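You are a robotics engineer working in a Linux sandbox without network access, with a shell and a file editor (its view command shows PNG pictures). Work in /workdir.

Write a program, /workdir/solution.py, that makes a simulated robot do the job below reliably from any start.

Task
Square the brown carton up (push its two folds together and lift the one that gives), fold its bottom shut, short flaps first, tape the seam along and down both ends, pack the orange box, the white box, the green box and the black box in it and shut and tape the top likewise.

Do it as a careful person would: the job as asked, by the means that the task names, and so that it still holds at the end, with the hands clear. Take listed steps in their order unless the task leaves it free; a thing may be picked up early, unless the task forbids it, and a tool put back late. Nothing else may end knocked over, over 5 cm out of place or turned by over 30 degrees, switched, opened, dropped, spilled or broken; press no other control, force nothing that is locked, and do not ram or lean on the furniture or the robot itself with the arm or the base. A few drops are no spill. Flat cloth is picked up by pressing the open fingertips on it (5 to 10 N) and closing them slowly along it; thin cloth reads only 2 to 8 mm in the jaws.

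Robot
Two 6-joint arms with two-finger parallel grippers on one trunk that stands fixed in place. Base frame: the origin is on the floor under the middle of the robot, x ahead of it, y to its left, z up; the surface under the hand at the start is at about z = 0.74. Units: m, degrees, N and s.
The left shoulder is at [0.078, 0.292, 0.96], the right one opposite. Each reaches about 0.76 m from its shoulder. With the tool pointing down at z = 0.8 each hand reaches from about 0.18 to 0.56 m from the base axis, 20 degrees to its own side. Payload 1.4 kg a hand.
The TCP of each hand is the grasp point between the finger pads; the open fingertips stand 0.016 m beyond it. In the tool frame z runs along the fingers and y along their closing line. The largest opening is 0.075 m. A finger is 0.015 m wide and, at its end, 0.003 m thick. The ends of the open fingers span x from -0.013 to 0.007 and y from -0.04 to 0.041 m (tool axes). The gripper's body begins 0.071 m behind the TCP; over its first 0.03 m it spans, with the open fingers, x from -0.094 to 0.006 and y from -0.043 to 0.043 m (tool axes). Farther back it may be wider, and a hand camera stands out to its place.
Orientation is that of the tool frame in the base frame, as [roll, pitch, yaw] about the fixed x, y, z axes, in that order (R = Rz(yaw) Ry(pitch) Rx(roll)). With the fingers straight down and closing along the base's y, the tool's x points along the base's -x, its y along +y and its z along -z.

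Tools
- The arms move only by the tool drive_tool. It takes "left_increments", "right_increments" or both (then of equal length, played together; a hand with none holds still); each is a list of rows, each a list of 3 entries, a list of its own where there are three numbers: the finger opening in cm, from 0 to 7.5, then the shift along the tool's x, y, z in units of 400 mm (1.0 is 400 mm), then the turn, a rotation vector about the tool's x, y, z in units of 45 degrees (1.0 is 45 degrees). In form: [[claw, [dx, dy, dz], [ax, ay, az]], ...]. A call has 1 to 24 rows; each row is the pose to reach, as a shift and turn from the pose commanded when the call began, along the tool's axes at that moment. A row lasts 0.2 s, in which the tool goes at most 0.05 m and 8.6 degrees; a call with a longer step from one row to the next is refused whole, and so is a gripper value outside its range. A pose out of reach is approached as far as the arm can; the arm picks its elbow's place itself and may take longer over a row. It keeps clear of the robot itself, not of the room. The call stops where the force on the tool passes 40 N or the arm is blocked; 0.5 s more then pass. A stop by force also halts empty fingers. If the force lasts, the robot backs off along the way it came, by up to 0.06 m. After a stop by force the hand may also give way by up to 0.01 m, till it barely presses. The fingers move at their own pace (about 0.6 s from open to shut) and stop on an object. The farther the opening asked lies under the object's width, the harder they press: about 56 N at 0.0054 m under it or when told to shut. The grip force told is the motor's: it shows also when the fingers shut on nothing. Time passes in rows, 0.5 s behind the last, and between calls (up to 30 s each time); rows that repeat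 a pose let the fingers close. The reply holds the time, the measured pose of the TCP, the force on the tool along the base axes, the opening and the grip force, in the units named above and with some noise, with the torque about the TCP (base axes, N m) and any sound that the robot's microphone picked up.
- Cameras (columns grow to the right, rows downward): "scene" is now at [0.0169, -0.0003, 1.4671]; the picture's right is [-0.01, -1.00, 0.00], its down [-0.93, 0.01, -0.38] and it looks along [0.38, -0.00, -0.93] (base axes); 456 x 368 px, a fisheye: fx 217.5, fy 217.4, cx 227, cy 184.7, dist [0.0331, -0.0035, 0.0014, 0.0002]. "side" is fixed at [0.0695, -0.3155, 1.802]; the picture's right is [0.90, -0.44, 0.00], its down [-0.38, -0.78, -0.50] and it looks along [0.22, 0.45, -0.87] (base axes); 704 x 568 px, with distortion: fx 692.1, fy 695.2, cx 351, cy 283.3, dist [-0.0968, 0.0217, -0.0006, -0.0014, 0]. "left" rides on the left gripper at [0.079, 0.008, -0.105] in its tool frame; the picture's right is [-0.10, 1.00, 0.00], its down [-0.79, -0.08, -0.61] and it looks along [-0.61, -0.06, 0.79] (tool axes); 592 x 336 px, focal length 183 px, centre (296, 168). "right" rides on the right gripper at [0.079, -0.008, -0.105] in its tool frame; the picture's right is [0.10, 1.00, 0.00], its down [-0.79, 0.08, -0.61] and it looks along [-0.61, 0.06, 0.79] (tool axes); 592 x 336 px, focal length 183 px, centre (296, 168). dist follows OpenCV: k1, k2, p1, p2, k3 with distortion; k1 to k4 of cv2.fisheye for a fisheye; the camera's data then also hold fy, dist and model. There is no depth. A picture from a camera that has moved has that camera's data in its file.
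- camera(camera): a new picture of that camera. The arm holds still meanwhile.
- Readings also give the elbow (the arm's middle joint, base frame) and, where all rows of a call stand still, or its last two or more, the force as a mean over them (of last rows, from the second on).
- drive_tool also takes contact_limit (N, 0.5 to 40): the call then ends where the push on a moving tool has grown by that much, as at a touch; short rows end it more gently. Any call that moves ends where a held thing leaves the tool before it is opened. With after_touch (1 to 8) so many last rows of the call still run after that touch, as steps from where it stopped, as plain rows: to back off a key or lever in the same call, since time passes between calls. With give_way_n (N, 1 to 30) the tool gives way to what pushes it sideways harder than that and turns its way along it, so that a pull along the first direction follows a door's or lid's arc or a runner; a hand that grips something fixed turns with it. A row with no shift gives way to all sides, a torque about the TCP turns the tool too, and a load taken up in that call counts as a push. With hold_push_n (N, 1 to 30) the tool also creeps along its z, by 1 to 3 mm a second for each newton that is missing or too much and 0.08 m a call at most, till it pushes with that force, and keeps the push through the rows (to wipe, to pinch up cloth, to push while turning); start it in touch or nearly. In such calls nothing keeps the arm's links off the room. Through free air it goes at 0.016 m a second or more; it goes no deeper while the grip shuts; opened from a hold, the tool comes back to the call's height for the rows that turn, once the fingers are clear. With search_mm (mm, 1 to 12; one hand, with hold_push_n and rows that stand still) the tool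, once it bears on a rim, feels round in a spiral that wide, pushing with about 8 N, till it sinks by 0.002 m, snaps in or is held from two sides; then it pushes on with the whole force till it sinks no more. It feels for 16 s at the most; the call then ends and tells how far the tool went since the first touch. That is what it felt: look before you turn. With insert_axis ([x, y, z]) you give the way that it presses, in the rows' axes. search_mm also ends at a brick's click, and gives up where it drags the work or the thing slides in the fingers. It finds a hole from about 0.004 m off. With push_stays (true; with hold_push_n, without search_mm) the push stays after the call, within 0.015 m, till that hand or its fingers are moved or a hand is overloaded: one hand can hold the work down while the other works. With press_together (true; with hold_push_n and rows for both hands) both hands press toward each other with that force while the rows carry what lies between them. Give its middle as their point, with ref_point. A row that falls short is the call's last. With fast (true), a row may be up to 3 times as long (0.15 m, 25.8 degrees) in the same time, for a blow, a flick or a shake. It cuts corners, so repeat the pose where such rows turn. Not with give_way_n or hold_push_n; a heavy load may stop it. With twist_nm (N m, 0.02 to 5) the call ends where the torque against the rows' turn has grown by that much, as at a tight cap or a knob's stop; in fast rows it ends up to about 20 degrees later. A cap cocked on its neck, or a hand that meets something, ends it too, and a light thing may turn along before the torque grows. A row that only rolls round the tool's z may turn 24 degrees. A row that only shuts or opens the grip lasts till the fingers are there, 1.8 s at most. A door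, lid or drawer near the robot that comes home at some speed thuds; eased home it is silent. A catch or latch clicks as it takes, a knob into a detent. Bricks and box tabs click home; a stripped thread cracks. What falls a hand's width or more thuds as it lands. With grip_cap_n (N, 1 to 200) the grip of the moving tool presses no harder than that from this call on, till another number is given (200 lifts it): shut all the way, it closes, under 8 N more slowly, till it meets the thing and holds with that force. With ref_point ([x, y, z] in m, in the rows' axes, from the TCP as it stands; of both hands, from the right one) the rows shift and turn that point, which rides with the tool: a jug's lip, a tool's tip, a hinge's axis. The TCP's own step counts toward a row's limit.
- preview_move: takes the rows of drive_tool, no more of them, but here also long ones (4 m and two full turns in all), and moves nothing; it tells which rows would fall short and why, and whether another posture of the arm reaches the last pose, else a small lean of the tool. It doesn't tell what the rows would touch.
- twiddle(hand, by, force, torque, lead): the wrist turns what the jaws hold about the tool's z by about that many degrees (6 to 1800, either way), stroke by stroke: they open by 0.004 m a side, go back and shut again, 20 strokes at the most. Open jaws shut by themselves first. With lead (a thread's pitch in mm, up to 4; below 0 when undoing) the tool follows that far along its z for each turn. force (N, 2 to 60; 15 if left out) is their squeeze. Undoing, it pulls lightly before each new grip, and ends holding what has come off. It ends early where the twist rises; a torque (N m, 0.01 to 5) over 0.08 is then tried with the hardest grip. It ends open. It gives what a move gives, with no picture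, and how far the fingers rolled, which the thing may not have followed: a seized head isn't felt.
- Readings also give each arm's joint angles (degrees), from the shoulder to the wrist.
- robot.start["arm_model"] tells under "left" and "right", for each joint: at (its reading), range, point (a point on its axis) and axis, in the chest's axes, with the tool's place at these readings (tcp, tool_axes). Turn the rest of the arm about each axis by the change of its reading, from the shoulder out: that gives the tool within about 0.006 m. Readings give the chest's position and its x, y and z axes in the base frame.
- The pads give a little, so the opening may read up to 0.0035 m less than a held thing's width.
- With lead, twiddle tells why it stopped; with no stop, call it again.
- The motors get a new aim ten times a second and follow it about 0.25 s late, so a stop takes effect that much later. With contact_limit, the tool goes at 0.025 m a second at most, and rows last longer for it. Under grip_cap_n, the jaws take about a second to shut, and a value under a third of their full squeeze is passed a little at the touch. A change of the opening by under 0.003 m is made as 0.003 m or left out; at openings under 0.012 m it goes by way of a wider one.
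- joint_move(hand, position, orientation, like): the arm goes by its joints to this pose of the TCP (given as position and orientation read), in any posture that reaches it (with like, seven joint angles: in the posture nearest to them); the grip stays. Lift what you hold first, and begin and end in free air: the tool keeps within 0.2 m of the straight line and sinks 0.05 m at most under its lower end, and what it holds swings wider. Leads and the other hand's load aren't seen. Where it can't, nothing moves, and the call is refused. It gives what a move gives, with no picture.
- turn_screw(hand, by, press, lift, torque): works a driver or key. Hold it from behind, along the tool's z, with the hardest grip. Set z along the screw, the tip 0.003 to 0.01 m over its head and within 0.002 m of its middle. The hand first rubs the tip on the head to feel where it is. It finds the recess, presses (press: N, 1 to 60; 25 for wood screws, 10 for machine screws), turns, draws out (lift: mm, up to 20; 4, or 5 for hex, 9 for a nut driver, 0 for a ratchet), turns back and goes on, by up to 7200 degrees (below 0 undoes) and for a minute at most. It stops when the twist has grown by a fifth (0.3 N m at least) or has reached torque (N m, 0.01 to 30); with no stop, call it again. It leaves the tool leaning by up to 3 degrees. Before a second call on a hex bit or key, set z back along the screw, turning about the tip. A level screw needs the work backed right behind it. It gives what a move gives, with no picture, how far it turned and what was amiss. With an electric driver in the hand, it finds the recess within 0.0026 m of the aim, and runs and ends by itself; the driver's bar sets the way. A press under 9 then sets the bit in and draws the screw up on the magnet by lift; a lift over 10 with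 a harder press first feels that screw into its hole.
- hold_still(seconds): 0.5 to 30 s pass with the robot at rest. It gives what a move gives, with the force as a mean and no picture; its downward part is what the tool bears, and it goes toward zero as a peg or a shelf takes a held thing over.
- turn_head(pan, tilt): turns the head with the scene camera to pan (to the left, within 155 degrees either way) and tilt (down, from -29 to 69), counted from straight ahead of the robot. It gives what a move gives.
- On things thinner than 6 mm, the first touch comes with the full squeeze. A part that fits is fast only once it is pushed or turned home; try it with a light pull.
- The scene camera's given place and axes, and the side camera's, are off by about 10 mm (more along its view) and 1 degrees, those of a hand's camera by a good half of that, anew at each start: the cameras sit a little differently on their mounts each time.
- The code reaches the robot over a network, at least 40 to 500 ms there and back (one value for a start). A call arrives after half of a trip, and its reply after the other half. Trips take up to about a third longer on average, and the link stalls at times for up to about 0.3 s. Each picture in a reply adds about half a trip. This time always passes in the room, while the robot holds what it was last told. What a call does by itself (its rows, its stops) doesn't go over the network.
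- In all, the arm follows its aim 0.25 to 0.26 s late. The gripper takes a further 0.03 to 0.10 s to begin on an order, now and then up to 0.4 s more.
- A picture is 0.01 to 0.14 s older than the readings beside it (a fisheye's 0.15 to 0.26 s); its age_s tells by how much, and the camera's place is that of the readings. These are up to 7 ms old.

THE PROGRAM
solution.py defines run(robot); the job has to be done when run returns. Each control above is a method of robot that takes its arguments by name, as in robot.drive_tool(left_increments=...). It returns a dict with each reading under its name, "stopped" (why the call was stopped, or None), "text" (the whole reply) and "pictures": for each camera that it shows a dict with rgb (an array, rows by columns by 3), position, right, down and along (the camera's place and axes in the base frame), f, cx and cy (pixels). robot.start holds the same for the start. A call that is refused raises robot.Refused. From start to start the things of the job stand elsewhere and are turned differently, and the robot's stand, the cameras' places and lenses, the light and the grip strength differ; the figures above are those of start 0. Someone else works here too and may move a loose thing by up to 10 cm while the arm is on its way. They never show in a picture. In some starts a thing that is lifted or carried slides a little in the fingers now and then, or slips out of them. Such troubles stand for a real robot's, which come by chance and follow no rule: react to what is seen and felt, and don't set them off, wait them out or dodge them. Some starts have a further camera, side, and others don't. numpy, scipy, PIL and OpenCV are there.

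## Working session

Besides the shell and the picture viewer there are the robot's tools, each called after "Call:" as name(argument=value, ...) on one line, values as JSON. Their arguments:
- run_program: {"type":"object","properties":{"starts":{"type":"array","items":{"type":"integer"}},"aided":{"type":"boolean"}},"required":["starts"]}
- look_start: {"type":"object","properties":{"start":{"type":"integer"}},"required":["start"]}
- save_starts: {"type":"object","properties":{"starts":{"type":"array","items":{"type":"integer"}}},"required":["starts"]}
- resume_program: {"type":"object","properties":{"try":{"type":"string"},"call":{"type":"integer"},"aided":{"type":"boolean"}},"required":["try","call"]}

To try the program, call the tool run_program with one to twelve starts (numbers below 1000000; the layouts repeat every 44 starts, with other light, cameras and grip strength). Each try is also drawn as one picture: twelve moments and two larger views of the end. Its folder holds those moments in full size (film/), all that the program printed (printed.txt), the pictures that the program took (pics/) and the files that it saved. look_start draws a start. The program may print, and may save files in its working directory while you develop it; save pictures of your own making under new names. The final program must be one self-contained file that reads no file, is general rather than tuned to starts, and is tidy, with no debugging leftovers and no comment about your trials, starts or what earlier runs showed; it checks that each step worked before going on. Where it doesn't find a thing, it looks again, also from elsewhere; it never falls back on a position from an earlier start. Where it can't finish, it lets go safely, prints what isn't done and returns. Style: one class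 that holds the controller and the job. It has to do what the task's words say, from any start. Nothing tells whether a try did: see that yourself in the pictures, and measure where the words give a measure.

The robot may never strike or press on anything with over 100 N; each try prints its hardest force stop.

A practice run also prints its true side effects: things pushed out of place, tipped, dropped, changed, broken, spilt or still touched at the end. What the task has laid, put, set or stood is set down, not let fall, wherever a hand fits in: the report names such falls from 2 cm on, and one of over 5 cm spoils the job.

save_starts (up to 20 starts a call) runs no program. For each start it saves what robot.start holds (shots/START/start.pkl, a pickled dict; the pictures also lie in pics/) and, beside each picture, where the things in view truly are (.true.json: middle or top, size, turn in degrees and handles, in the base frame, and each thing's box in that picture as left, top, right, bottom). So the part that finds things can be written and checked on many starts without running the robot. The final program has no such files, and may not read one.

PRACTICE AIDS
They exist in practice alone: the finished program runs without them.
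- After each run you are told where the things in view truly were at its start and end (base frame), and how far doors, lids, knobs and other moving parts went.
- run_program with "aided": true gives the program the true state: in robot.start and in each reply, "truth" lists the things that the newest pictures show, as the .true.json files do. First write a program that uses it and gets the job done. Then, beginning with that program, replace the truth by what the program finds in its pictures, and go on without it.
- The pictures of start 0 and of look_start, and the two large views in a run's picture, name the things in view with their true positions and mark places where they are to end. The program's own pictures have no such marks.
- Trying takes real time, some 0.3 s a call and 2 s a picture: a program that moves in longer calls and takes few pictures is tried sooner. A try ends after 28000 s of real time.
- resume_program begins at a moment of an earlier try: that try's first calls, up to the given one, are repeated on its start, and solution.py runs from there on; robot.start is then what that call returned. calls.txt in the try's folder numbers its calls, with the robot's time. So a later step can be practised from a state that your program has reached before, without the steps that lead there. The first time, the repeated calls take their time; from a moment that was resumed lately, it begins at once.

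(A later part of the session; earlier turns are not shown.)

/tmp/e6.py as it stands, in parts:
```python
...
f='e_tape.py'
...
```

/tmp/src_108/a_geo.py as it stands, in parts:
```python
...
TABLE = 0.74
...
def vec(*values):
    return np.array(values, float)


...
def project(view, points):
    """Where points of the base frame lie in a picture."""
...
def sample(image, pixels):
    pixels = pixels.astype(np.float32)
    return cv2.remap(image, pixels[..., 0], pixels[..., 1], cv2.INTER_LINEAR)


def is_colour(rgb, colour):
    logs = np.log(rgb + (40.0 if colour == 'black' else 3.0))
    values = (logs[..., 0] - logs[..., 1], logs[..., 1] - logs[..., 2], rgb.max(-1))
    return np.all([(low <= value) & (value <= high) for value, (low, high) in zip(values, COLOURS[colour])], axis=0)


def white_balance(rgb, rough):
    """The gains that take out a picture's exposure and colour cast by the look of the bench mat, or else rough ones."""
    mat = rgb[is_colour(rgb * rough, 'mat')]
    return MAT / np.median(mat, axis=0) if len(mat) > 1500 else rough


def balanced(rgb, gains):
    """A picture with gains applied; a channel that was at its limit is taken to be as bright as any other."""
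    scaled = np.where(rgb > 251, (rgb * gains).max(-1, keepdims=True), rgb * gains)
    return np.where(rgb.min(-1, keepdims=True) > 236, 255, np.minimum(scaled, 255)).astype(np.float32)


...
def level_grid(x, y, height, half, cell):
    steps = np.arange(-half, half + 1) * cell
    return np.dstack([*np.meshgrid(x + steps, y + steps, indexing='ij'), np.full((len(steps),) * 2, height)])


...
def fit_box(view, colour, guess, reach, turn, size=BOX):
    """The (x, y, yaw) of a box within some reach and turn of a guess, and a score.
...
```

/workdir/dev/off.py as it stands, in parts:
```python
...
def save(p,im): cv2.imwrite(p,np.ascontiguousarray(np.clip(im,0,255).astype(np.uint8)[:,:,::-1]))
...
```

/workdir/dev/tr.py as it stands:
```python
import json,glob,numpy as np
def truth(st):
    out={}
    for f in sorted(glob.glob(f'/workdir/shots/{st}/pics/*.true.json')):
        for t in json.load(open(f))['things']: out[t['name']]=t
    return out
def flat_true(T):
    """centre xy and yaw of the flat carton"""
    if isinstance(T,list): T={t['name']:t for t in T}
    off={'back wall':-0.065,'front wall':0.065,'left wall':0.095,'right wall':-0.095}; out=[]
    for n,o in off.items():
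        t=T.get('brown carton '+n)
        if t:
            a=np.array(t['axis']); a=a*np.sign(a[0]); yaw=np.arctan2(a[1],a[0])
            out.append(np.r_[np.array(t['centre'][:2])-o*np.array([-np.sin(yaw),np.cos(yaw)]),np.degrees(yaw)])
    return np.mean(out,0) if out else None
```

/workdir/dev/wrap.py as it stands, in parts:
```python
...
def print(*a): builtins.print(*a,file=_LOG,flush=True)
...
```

View /tmp/m2010b.png

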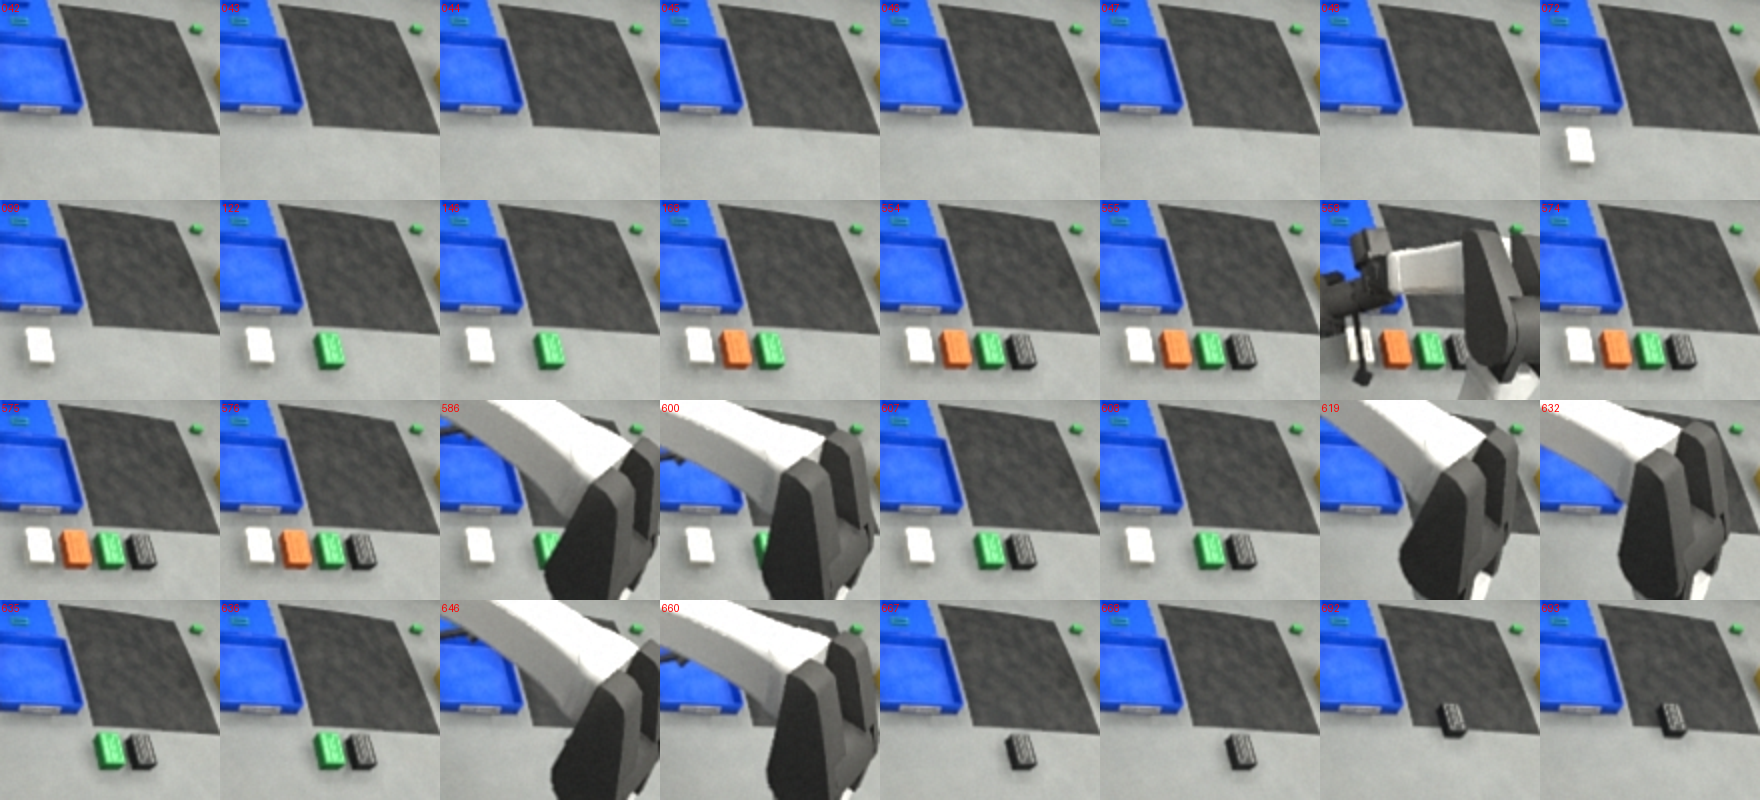

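```bash
cd /workdir; grep -n "^COLOURS" -A14 src/a_geo.py; sed -n 342,425p src/a_geo.py; sed -n 455,497p src/a_geo.py; cat dev/mbox.py | head -50; sed -n 655,686p runs/108_start2010/calls.txt | tr '\n' ';'
```

```text
55:COLOURS = {
56-    'mat': ((-0.85, -0.28), (-0.5, -0.08), (110, 255), None),
57-    'brown': ((0.06, 0.36), (0.13, 0.55), (45, 255), (1, 0, -1)),
58-    'orange': ((0.36, 1.0), (0.15, 1.6), (60, 255), (1, 0, -1)),
59-    'green': ((-2.5, -0.25), (0.1, 1.2), (30, 255), (0, 1, -1)),
60-    'white': ((-0.12, 0.1), (-0.1, 0.1), (190, 255), (1, 0, 0)),
61-    'black': ((-0.2, 0.1), (-0.2, 0.1), (0, 100), (0, 0, -1)),
62-    'grey': ((-0.14, 0.06), (-0.1, 0.07), (78, 210), None),
63-    'blue': ((-2.0, -0.3), (-2.5, -0.7), (70, 255), None),
64-    'red': ((0.4, 3.0), (-0.3, 0.2), (70, 255), (1, -0.5, -0.5)),
65-}
66-
67-
68-class Failure(RuntimeError):
69-    """A step of the job that could not be done."""
def unhidden(view, solids):
    """The mask of the pixels that lie well clear of solids."""
    return 255 - cv2.dilate(shadow(view, solids), np.ones((9, 9), np.uint8))


def outline(view, solids, spacing=4):
    """Points on the unhidden silhouette of solids, as weights on their corners, and the outward normals."""
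    corners = np.concatenate(solids)
    weights, tangents, first = [], [], 0
    for solid in solids:
        pixels = project(view, solid).astype(np.float32)
        hull = cv2.convexHull(pixels, returnPoints=False).ravel()
        for i, j in zip(hull, np.roll(hull, -1)):
            count = int(min(np.linalg.norm(pixels[j] - pixels[i]) / spacing, 40))
            for share in (np.arange(count) + 1) / (count + 1):
                weights.append(np.zeros(len(corners)))
                weights[-1][[first + i, first + j]] = 1 - share, share
                tangents.append(solid[j] - solid[i])
        first += len(solid)
    weights, tangents = np.reshape(weights, (-1, len(corners))), np.reshape(tangents, (-1, 3))
    pixels = project(view, weights @ corners)
    normals = (project(view, weights @ corners + 0.01 * tangents) - pixels)[:, ::-1] * (1, -1)
    normals /= np.linalg.norm(normals, axis=1, keepdims=True)
    if not len(pixels):
        return weights, normals
    probes = pixels[:, None] + normals[:, None] * vec(-3, 2, 4)[:, None]
    keep = (sample(shadow(view, solids), probes)[:, 1:] < 128).all(1) & sample(view['clear'], probes).all(1)
    return weights[keep], normals[keep]


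def find_edges(view, pixels, normals, colour, reach):
    """How far along each normal a region of some colour ends; NaN where it doesn't within reach."""
    steps = np.arange(-reach - 4, reach + 4.1, 0.5)
    probes = pixels[:, None] + normals[:, None] * steps[:, None]
    strips = sample(view['rgb'], probes)
    fall = -gaussian_filter1d(strips @ COLOURS[colour][3], 1.6, axis=1, order=1)
    inside = is_colour(strips, colour)
    clear = sample(view['clear'], probes) > 0
    ends = (np.roll(inside, 4, 1) | np.roll(inside, 7, 1)) & ~np.roll(inside, -7, 1) & np.roll(clear, -4, 1)
    peaks = (fall >= np.roll(fall, 1, 1)) & (fall >= np.roll(fall, -1, 1)) & (fall > 2.5) & (np.abs(steps) <= reach)
    score = fall * (ends & peaks) / (1 + (steps / reach) ** 2)
    rows, best = np.arange(len(pixels)), score.argmax(1)
    before, at, after = (fall[rows, best + k] for k in (-1, 0, 1))
    offsets = steps[best] + 0.25 * (after - before) / np.maximum(2 * at - before - after, 1e-6)
    return np.where(score[rows, best] > 0, offsets, np.nan)


def fit_outline(build, start, spread, colour, reaches, extra=lambda x: ()):
    """Fits the parameters of build(x) -> (solids, views) so that the silhouettes lie on the pictures' edges.

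    Spread is how far each parameter may be off its start; extra(x) gives further, weighted residuals.
    Returns the parameters and, for each view, its number of silhouette points and of those on an edge.
    """
    start, spread = np.asarray(start, float), np.asarray(spread, float)
    change = np.zeros(len(start))
    for reach in reaches:
        solids, views = build(start + change * spread)
        marks, counts = [], []
        for view in views:
            weights, normals = outline(view, solids)
            pixels = project(view, weights @ np.concatenate(solids))
            offsets = find_edges(view, pixels, normals, colour, reach) if len(pixels) else np.zeros(0)
            found = ~np.isnan(offsets)
            marks.append((weights[found], normals[found], (pixels + normals * offsets[:, None])[found]))
            counts.append((len(offsets), np.sum(np.abs(offsets[found]) < 1.2)))

        def misses(change):
            x = start + change * spread
            solids, views = build(x)
            corners = np.concatenate(solids)
            return np.concatenate([np.sum((project(view, weights @ corners) - edges) * normals, axis=1)
                                   for view, (weights, normals, edges) in zip(views, marks)] + [extra(x)])

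        miss = misses(change)
        slopes = np.array([(misses(change + 0.01 * e) - miss) / 0.01 for e in np.eye(len(start))]).T
        step, edge_count = np.zeros(len(start)), sum(len(mark[0]) for mark in marks)
        for tolerance in np.geomspace(reach, max(0.5, reach / 8), 5):
            trust = 0.5 / (1 + ((miss + slopes @ step) / tolerance) ** 2)
            trust[edge_count:] = 1
            step = -np.linalg.solve(slopes.T * trust @ slopes + np.eye(len(start)), slopes.T * trust @ miss + change)
        change += step
    return start + change * spread, np.array(counts)


def search(view, shape, colour, guess, reach, yaws, cell=0.003, core=slice(None)):
    """The (x, y, yaw) near a guess at which the solids shape(x, y, yaw) best match a colour, and a score up to 1.

    The core solids should have the colour, and nothing should have it just outside all the solids.
    """
    corners = np.concatenate(shape(*guess[:2], 0))
    half, play = int(np.linalg.norm(np.ptp(corners, axis=0)) / 1.5 / cell) + 8, int(reach / cell)
    places = level_grid(*guess[:2], np.concatenate(shape(*guess[:2], 0)[core])[:, 2].mean(), half + play, cell)
    pixels = project(view, places)
    votes = np.where(is_colour(sample(view['rgb'], pixels), colour), 1, -1) * (sample(view['clear'], pixels) > 0)
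    barred = np.any([covers(place, places[half:-half, half:-half], 0.02) for place in view['barred']], axis=0)
    found = []
    for yaw in yaws:
        solids = shape(*guess[:2], yaw)
        inside, whole = (sample(shadow(view, part), pixels[play:-play, play:-play]) // 128
                         for part in (solids[core], solids))
        rim = cv2.dilate(whole, np.ones((7, 7))) - whole
        pattern = inside / max(inside.sum(), 1) - rim / max(rim.sum(), 1)
        scores = cv2.matchTemplate(votes.astype(np.float32), pattern.astype(np.float32) / 2, cv2.TM_CCORR)
        scores[barred] = -1
        row, column = np.unravel_index(scores.argmax(), scores.shape)
        found.append((scores.max(), *places[row + half, column + half, :2], yaw))
    score, *pose = max(found)
    return vec(*pose), score


def locate(view, shape, colour, guess, reach, turn, core=slice(None)):
    """A coarse search within some reach and turn of a guess, and then a fine one."""
    guess = search(view, shape, colour, guess, reach, guess[2] + np.arange(-turn, turn + 1, 10), 0.004, core)[0]
    return search(view, shape, colour, guess, 0.015, guess[2] + np.arange(-14, 15, 2), 0.0015, core)


def without_stretches(view, colour, guess, reach):
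    """A picture in which the stretches of a colour that are too wide to be a box count as hidden."""
    pixels = project(view, level_grid(*guess[:2], TABLE, int(reach / 0.004) + 50, 0.004))
    tinted = is_colour(sample(view['rgb'], pixels), colour).astype(np.uint8)
    clear = view['clear'].copy()
    for border in cv2.findContours(cv2.morphologyEx(tinted, cv2.MORPH_OPEN, np.ones((31, 31))), cv2.RETR_EXTERNAL,
                                   cv2.CHAIN_APPROX_NONE)[0]:
        cv2.fillPoly(clear, [np.rint(pixels[border[:, 0, 1], border[:, 0, 0]]).astype(np.int32)], 0)
    return dict(view, clear=clear)


exec(open('/workdir/dev/mock.py').read())
import time
from multiprocessing import Pool
def one(st):
    b=mocked(st); T=truth(st); g=T.get('red tape gun',{'centre':[0.4,0.35,0],'yaw':5}); b.gun_place=vec(*g['centre'][:2],g['yaw']); b.flat=flat_true(T) if flat_true(T) is not None else vec(0.3,0.05,0)
    b.solids=lying(*b.flat)
    b.boxes={c:vec(*T[c+' box']['centre'][:2],T[c+' box']['yaw'],TABLE) for c in BOXES}; b.find_boxes=lambda w:None; b.find_box=lambda c,v,box,*a:box.copy(); b.holds_box=lambda *a:True
    tote,sc=locate(CartonPacker(Fake(st)).look('scene'),functools.partial(box_solids,size=TOTE),'blue',(0.5,-0.32,0),0.15,10)
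    if 'roll hub' in T: tote=(T['roll hub']['centre'][0]+0.26,T['roll hub']['centre'][1]-0.827,0)
    elif sc<0.5: print(st,'tote?',tote,sc)
    b.fixtures = [find_placard(CartonPacker(Fake(st)).look('scene')), CHEST_PLATE] + rims(*tote, TOTE)
    b.row=[vec(min(0.41,tote[0]-0.16),max(tote[1],-0.32)-0.03-0.08*i,0,TABLE) for i in range(4)]
    log=[]; tb=b.nudge_box; pb=b.pick_box
    def turn(hand,poses):
        tb(hand,poses); stages=[{hand:p} for p in poses]
        tip=placed(TIP,*poses[1][:2]); c=min(BOXES,key=lambda c:np.linalg.norm(b.boxes[c][:2]-tip[:2])); x,y,yaw,_=b.boxes[c]
        if len(poses)==6:
            o=arm_base(hand); t=bearing(placed(TIP,*poses[4][:2])-o)-bearing(tip-o); e=o+rot(Z,t)@(vec(x,y,0)-o)
            log.append('SWEEP%s %s %.0f beyond %.0f q%d'%(hand[0],c[0],t,1000*(np.linalg.norm((tip-o)[:2])-np.linalg.norm((e-o)[:2])),min(b.joints_for(hand,p)[0][2] for p in poses))); b.boxes[c]=vec(*e[:2],yaw+t,TABLE); return
        h=bearing(vec(x,y)-arm_base(hand)[:2]); a=wrap(yaw-h,180); log.append('T%s%.0f q%d'%(hand[0],a,min(b.joints_for(hand,s[hand])[0][2] for s in stages))); n=h+np.sign(a)*8
        b.boxes[c]=vec(*(vec(x,y,0)+0.021*(rot(Z,h+a)-rot(Z,n))@X)[:2],n,TABLE)
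    def pick(c,h,box,*hold):
        q=b.joints_for(h,b.at_box(box,*hold))[0][2]
        if q<44: log.append('%s%s:%d/%d/%d q%d'%(c[0],h[0],hold[0],hold[1],hold[2]*1000,q))
        return pb(c,h,box,*hold)
    b.nudge_box=turn; b.pick_box=pick; b.low.clear(); t0=time.time()
    try: b.line_boxes_up(); r=''
    except Failure as e: r=str(e)
    m=min(b.low,key=lambda x:x[0]); m2=min(b.low,key=lambda x:x[2][2]); r+=' minq3 %d'%m2[2][2] if m2[2][2]<34 else ''
    if r or log or m[0]<3: print(st,*log,r,(float(m[0]),m[1],m[2]) if m[0]<3 else '','%.0fs'%(time.time()-t0),flush=True)
with Pool(2) as p: p.map(one,list(map(int,sys.argv[1:])) or range(44),1)
655 1096.6 s drive_tool;656 1096.7 s camera;657 1097.8 s drive_tool;658 1098.6 s drive_tool;659 1099.5 s drive_tool;660 1100.3 s drive_tool;661 1101.1 s drive_tool;662 1101.9 s drive_tool;663 1102.7 s drive_tool;664 1103.6 s drive_tool;665 1104.5 s drive_tool;666 1105.3 s drive_tool;667 1106.1 s joint_move;668 1106.9 s joint_move;669 1109.8 s drive_tool;670 1111.8 s drive_tool;671 1111.9 s camera;672 1112.2 s camera;673 1117.7 s drive_tool;674 1117.8 s camera;675 1118.8 s drive_tool;676 1119.8 s drive_tool;677 1120.7 s drive_tool;678 1121.5 s drive_tool;679 1122.4 s drive_tool;680 1123.2 s drive_tool;681 1124.0 s drive_tool;682 1124.8 s drive_tool;683 1125.6 s drive_tool;684 1126.5 s drive_tool;685 1127.3 s joint_move;686 1128.2 s joint_move;
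```

```bash
cd /workdir; cat dev/boxerr.py | head -50; cat dev/percept3.py | head -60; nproc
```

```text
exec(open('/workdir/dev/off.py').read())
for d in sorted(glob.glob('/workdir/runs/%03d_*'%int(sys.argv[1]))):
    r=(int(sys.argv[1]),int(d.split('start')[1])); b,vs=cviews(r); out=[]
    for v in vs:
        if 'pick_box' in v['why']:
            ts=[(np.linalg.norm(np.array(t['centre'])[:2]-forward(v['camera'],v['joints'])[0][:2]),c,t) for c in BOXES if (t:=v['truth'].get(c+' box'))]
            _,c,t=min(ts,key=lambda x:x[0]); g=vec(*t['centre'][:2],t['yaw'],t['centre'][2]-0.017); p,sc=fit_box(v,c,g,0.03,20)
            out.append('%s(%d,%d):%d,%d'%(v['camera'][0],g[0]*100,g[1]*100,*((p-g[:3])[:2]*1000).round()))
    print(r[1],*out); print('    ',*[(b.arm_errors[h]*((1,)*6+(1000,)*3+(1,1))).round(1) for h in HANDS])
# scores for boxes waiting in the row (scene and hand views), true and false
exec(open('/workdir/dev/off.py').read())
import os,multiprocessing
def one(d):
    r=int(d[:3]),int(d.split('start')[1])
    try: b=state(r,'stock'); bb,vs=cviews(r)
    except Exception as e: return []
    out=[]; done=set()
    for v in vs[::-1]:
        why=v['why']
        if ('lies_in_carton' in why and v['camera']=='scene') or (why[-1]=='pick_box' and v['camera'] in HANDS):
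            for c in COL:
                t=v['truth'].get(c+' box')
                if not t or t['centre'][2]>0.77: continue
                p=vec(*t['centre'][:2],t['yaw'],TABLE+(t['centre'][2]>0.763)*0.01)
                hand=v['camera'] in HANDS
                if hand and np.linalg.norm(forward(v['camera'],v['joints'])[0][:2]-p[:2])>0.075: continue
                if not hand and p[1]>-0.25: continue
                key=(c,v['camera'],'load_box' in why)
                if key in done: continue
                done.add(key)
                vv=dict(v,barred=[b.placard,getattr(b,'gap',FAR_AWAY),((0.5, b.gun_home[1] + 0.6, 0, TABLE), np.ones(3))])
                f,s=fit_box(vv,c,p,0.03,20 if hand else 90)
                vv['barred']=vv['barred']+[(p,vec(0.09,0.09,0.1))]
                f2,s2=fit_box(vv,c,p,0.22,90) if not hand else (f,0)
                out.append((d+':%d'%v['n'],c,float(s),float(s2),f2,wrap(f[2]-p[2],180),(f-p[:3])[:2]*1000,hand))
    return out
COL=sys.argv[1].split(',')
ds=[d for d in sorted(os.listdir('/workdir/runs')) if d[:3] in sys.argv[2:]]
with multiprocessing.Pool(2) as P: R=sum(P.map(one,ds),[])
for c in COL:
  for hand in (False,True):
    r=[x for x in R if x[1]==c and x[7]==hand]; print(c,'hand' if hand else 'scene',len(r),'true score pct',np.percentile([x[2] for x in r],[0,3,10,50]).round(2),'false',np.percentile([x[3] for x in r],[50,90,97,100]).round(2))
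    for x in sorted(r,key=lambda x:x[2]-x[3])[:3]: print('   ',x[0],'%.2f %.2f'%x[2:4],x[4].round(2),'yawerr %.0f'%x[5],x[6].round())
    print('   yaw err',np.percentile([abs(x[5]) for x in r],[50,90,100]).round(),'pos',np.percentile([np.linalg.norm(x[6]) for x in r],[50,90,100]).round(1))
2
```

```bash
cd /workdir; cat dev/off.py | head -40; cat > /tmp/t1.py <<'E'
import json,sys,time
exec(''.join(open('/workdir/src/%s.py'%n).read() for n in ['a_geo']).split('class CartonPacker')[0])
from PIL import Image
def load(n,cam,d='/workdir/runs/108_start2010/pics/'):
    v=json.load(open(d+'%03d_%s.json'%(n,cam))); rgb=np.array(Image.open(d+'%03d_%s.png'%(n,cam)).convert('RGB'))
    return dict(v,rgb=rgb,camera=cam)
def prep(v,g=None):
    axes=Rotation.from_matrix(np.c_[v['right'],v['down'],v['along']]).as_matrix()
    g=white_balance(v['rgb'],white_balance(v['rgb'],np.ones(3)) if g is None else g)
    return dict(v,rgb=balanced(v['rgb'],g),axes=axes,position=np.array(v['position']),barred=[(vec(9,9,0,0),np.ones(3))],clear=np.full(v['rgb'].shape[:2],255,np.uint8)),g
if __name__=='__main__':
  for n,cam in [(668,'scene'),(692,'scene'),(710,'scene'),(765,'scene'),(670,'right'),(695,'right'),(713,'right'),(767,'right')]:
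    v,g=prep(load(n,cam))
    px=project(v,np.array([[[0.492,-0.544,0.774],[0.57,-0.6,0.74],[0.39,-0.64,0.74],[0.455,-0.544,0.757]]]))
    plain=cv2.morphologyEx(v['rgb'],cv2.MORPH_OPEN,np.ones((7,7) if cam!='scene' else (3,3)))
    print(n,cam,g.round(2),sample(plain,px)[0].round().tolist())
    print('   ',fit_box(v,'black',vec(0.41,-0.544,0,TABLE),0.14,90), fit_box(v,'black',vec(0.492,-0.544,0,TABLE),0.03,20))
E
python3 /tmp/t1.py
```

```text
# offline: exec the sources
import glob,pickle,sys,json
sys.path.insert(0,'/workdir/dev')
exec(''.join(open(f).read() for f in sorted(glob.glob('/workdir/src/[a-y]_*.py'))))
np.set_printoptions(precision=4,suppress=True,linewidth=220)
from tr import truth,flat_true
def save(p,im): cv2.imwrite(p,np.ascontiguousarray(np.clip(im,0,255).astype(np.uint8)[:,:,::-1]))
class Fake:
    def __init__(s,st): s.start=pickle.load(open(f'/workdir/shots/{st}/start.pkl','rb'))
    def camera(s,camera): return s.start
def rundir(n): return glob.glob('/workdir/runs/'+('%03d_start%d'%n if isinstance(n,tuple) else f'{int(n):03d}_*'))[0]
def views(n):
    vs=pickle.load(open(rundir(n)+'/views.pkl','rb'))
    import os
    gains={}; d=rundir(n)+'/pics/'
    files={c:sorted(f for f in os.listdir(d) if f.endswith(c+'.png') and not f.startswith('000')) for c in ('scene','left','right')}
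    count={c:0 for c in files}
    for v in vs:
        c=v['camera']; v.setdefault('barred',[v.get('placard',FAR_AWAY)]); v.setdefault('doubt',1e-4)
        if len(files[c])==sum(w['camera']==c for w in vs):
            raw=cv2.imread(d+files[c][count[c]])[...,::-1]; count[c]+=1
            if c not in gains: gains[c]=white_balance(raw,white_balance(raw,np.ones(3)))
            v['rgb']=balanced(raw,white_balance(raw,gains[c]))
        else: v['rgb']=v['rgb'].astype(np.float32)
    return vs
def state(n,call=None):
    f=open(rundir(n)+'/states.pkl','rb'); got=None
    try:
        while True:
            x=pickle.load(f)
            if call is None or x['n']==call or x['step']==call: got=x
    except EOFError: pass
    b=CartonPacker(Fake(int(rundir(n).split('start')[1])%44)); vars(b).update(got['vars']); return b
def draw(view,solids,k=2,colour=None,reach=3):
    im=view['rgb'].copy(); im[view['clear']==0]=im[view['clear']==0]*0.6+(60,0,60)
    im=cv2.resize(im,None,fx=k,fy=k,interpolation=cv2.INTER_CUBIC)
    if solids:
        w,n=outline(view,solids); px=project(view,w@np.concatenate(solids))
        off=find_edges(view,px,n,colour,reach) if colour and len(px) else np.zeros(len(px))
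        for p,o in zip(px,off):
668 scene [0.85 0.87 0.92] [[62.0, 64.0, 67.0], [71.0, 73.0, 75.0], [161.0, 167.0, 171.0], [81.0, 83.0, 85.0]]
    (array([ 0.41938643, -0.56373519, -0.18216223]), np.float32(0.8891485)) (array([ 0.44899915, -0.56405271, -1.77990896]), np.float32(0.21229135))
692 scene [0.85 0.87 0.92] [[79.0, 82.0, 83.0], [69.0, 71.0, 71.0], [161.0, 168.0, 172.0], [75.0, 79.0, 81.0]]
    (array([ 0.5148593 , -0.50732303, 90.27151464]), np.float32(0.53759646)) (array([ 0.49956043, -0.56418383,  1.70145193]), np.float32(0.49838716))
710 scene [0.85 0.87 0.92] [[81.0, 82.0, 84.0], [70.0, 71.0, 73.0], [162.0, 166.0, 171.0], [77.0, 80.0, 82.0]]
    (array([ 0.51487345, -0.50587858, 90.24240765]), np.float32(0.5164776)) (array([ 0.49832142, -0.56243614,  7.00572083]), np.float32(0.5004363))
765 scene [0.85 0.87 0.92] [[81.0, 81.0, 83.0], [71.0, 71.0, 73.0], [164.0, 169.0, 173.0], [77.0, 80.0, 82.0]]
    (array([ 0.51478543, -0.50734115, 90.86622247]), np.float32(0.53465116)) (array([ 0.49995733, -0.56466518,  2.15159149]), np.float32(0.4957991))
670 right [0.96 0.91 0.9 ] [[51.0, 53.0, 55.0], [58.0, 59.0, 60.0], [143.0, 146.0, 149.0], [43.0, 45.0, 46.0]]
    (array([ 0.41180295, -0.54632725,  1.20000765]), np.float32(0.75189006)) (array([ 0.44480105, -0.54453995,  6.11435782]), np.float32(0.34508675))
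695 right [1. 1. 1.] [[61.0, 68.0, 69.0], [60.0, 64.0, 65.0], [27.0, 31.0, 36.0], [64.0, 70.0, 71.0]]
    (array([ 0.3876436 , -0.67603069, 80.88620386]), np.float32(0.4866248)) (array([ 0.48310289, -0.5516527 ,  0.7616637 ]), np.float32(0.41027442))
713 right [0.98 0.92 0.92] [[87.0, 89.0, 92.0], [0.0, 0.0, 0.0], [0.0, 0.0, 0.0], [86.0, 87.0, 90.0]]
    (array([ 0.52129905, -0.49196715, -0.32439495]), np.float32(0.5573216)) (array([ 0.49206229, -0.52468626,  0.27403795]), np.float32(0.34289858))
767 right [0.98 0.92 0.91] [[71.0, 73.0, 74.0], [74.0, 75.0, 76.0], [0.0, 0.0, 0.0], [67.0, 69.0, 70.0]]
    (array([ 0.51663018, -0.48744321, -0.31223151]), np.float32(0.6491704)) (array([ 0.51670593, -0.50091685, -0.07966685]), np.float32(0.3429537))
```

```bash
cd /workdir; cat > /tmp/t2.py <<'E'
exec(open('/tmp/t1.py').read().split("if __name__")[0])
ims=[]
for n,cam in [(668,'scene'),(692,'scene'),(765,'scene'),(670,'right'),(695,'right'),(713,'right')]:
    v,g=prep(load(n,cam))
    plain=cv2.morphologyEx(v['rgb'],cv2.MORPH_OPEN,np.ones((7,7) if cam!='scene' else (3,3)))
    px=project(v,level_grid(0.47,-0.54,0.774,100,0.0015))
    top=sample((v['rgb']-plain).mean(-1),px); a=sample(v['rgb'],px); dark=is_colour(sample(plain,px),'black')
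    mean=cv2.blur(top*dark,(11,11))
    ims.append(np.vstack([a,np.dstack([np.clip(top*dark*6,0,255)]*3),np.dstack([np.clip(mean*15,0,255)]*3)]))
cv2.imwrite('/tmp/pr.png',cv2.resize(np.hstack(ims).astype(np.uint8)[...,::-1],None,fx=1.4,fy=1.4))
E
python3 /tmp/t2.py
python3 - <<'E'
from PIL import Image, ImageDraw
import glob,os
for part,starts in enumerate([(2000,2001,2002,2003,2004,2005),(2006,2007,2008,2009,2011)]):
    W=Image.new('RGB',(1980,6*275))
    for r,s in enumerate(starts):
        d='/workdir/runs/108_start%d/pics/'%s
        fs=sorted(((int(f.split('_')[0]),f.split('_')[1][:-4]) for f in os.listdir(d) if f.endswith('.png')))
        pairs=[i for i in range(len(fs)-1) if fs[i][0]>200 and fs[i][1]=='left' and fs[i+1][1]=='right' and fs[i+1][0]-fs[i][0]==1][-2:]
        for k,i in enumerate(pairs):
            sc=[f for f in fs[:i] if f[1]=='scene'][-1]
            op=lambda f:Image.open(d+'%03d_%s.png'%f).convert('RGB')
            W.paste(op(sc).crop((170,90,320,215)).resize((330,275)),(k*990,r*275))
            W.paste(op(fs[i]).crop((130,0,460,275)),(k*990+330,r*275));W.paste(op(fs[i+1]).crop((130,0,460,275)),(k*990+660,r*275))
            ImageDraw.Draw(W).text((k*990+3,r*275+3),'%d %d'%(s,fs[i][0]),fill=(255,0,0))
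    W.save('/tmp/tape108_%d.png'%part)
E
```

```text
(no output)
```

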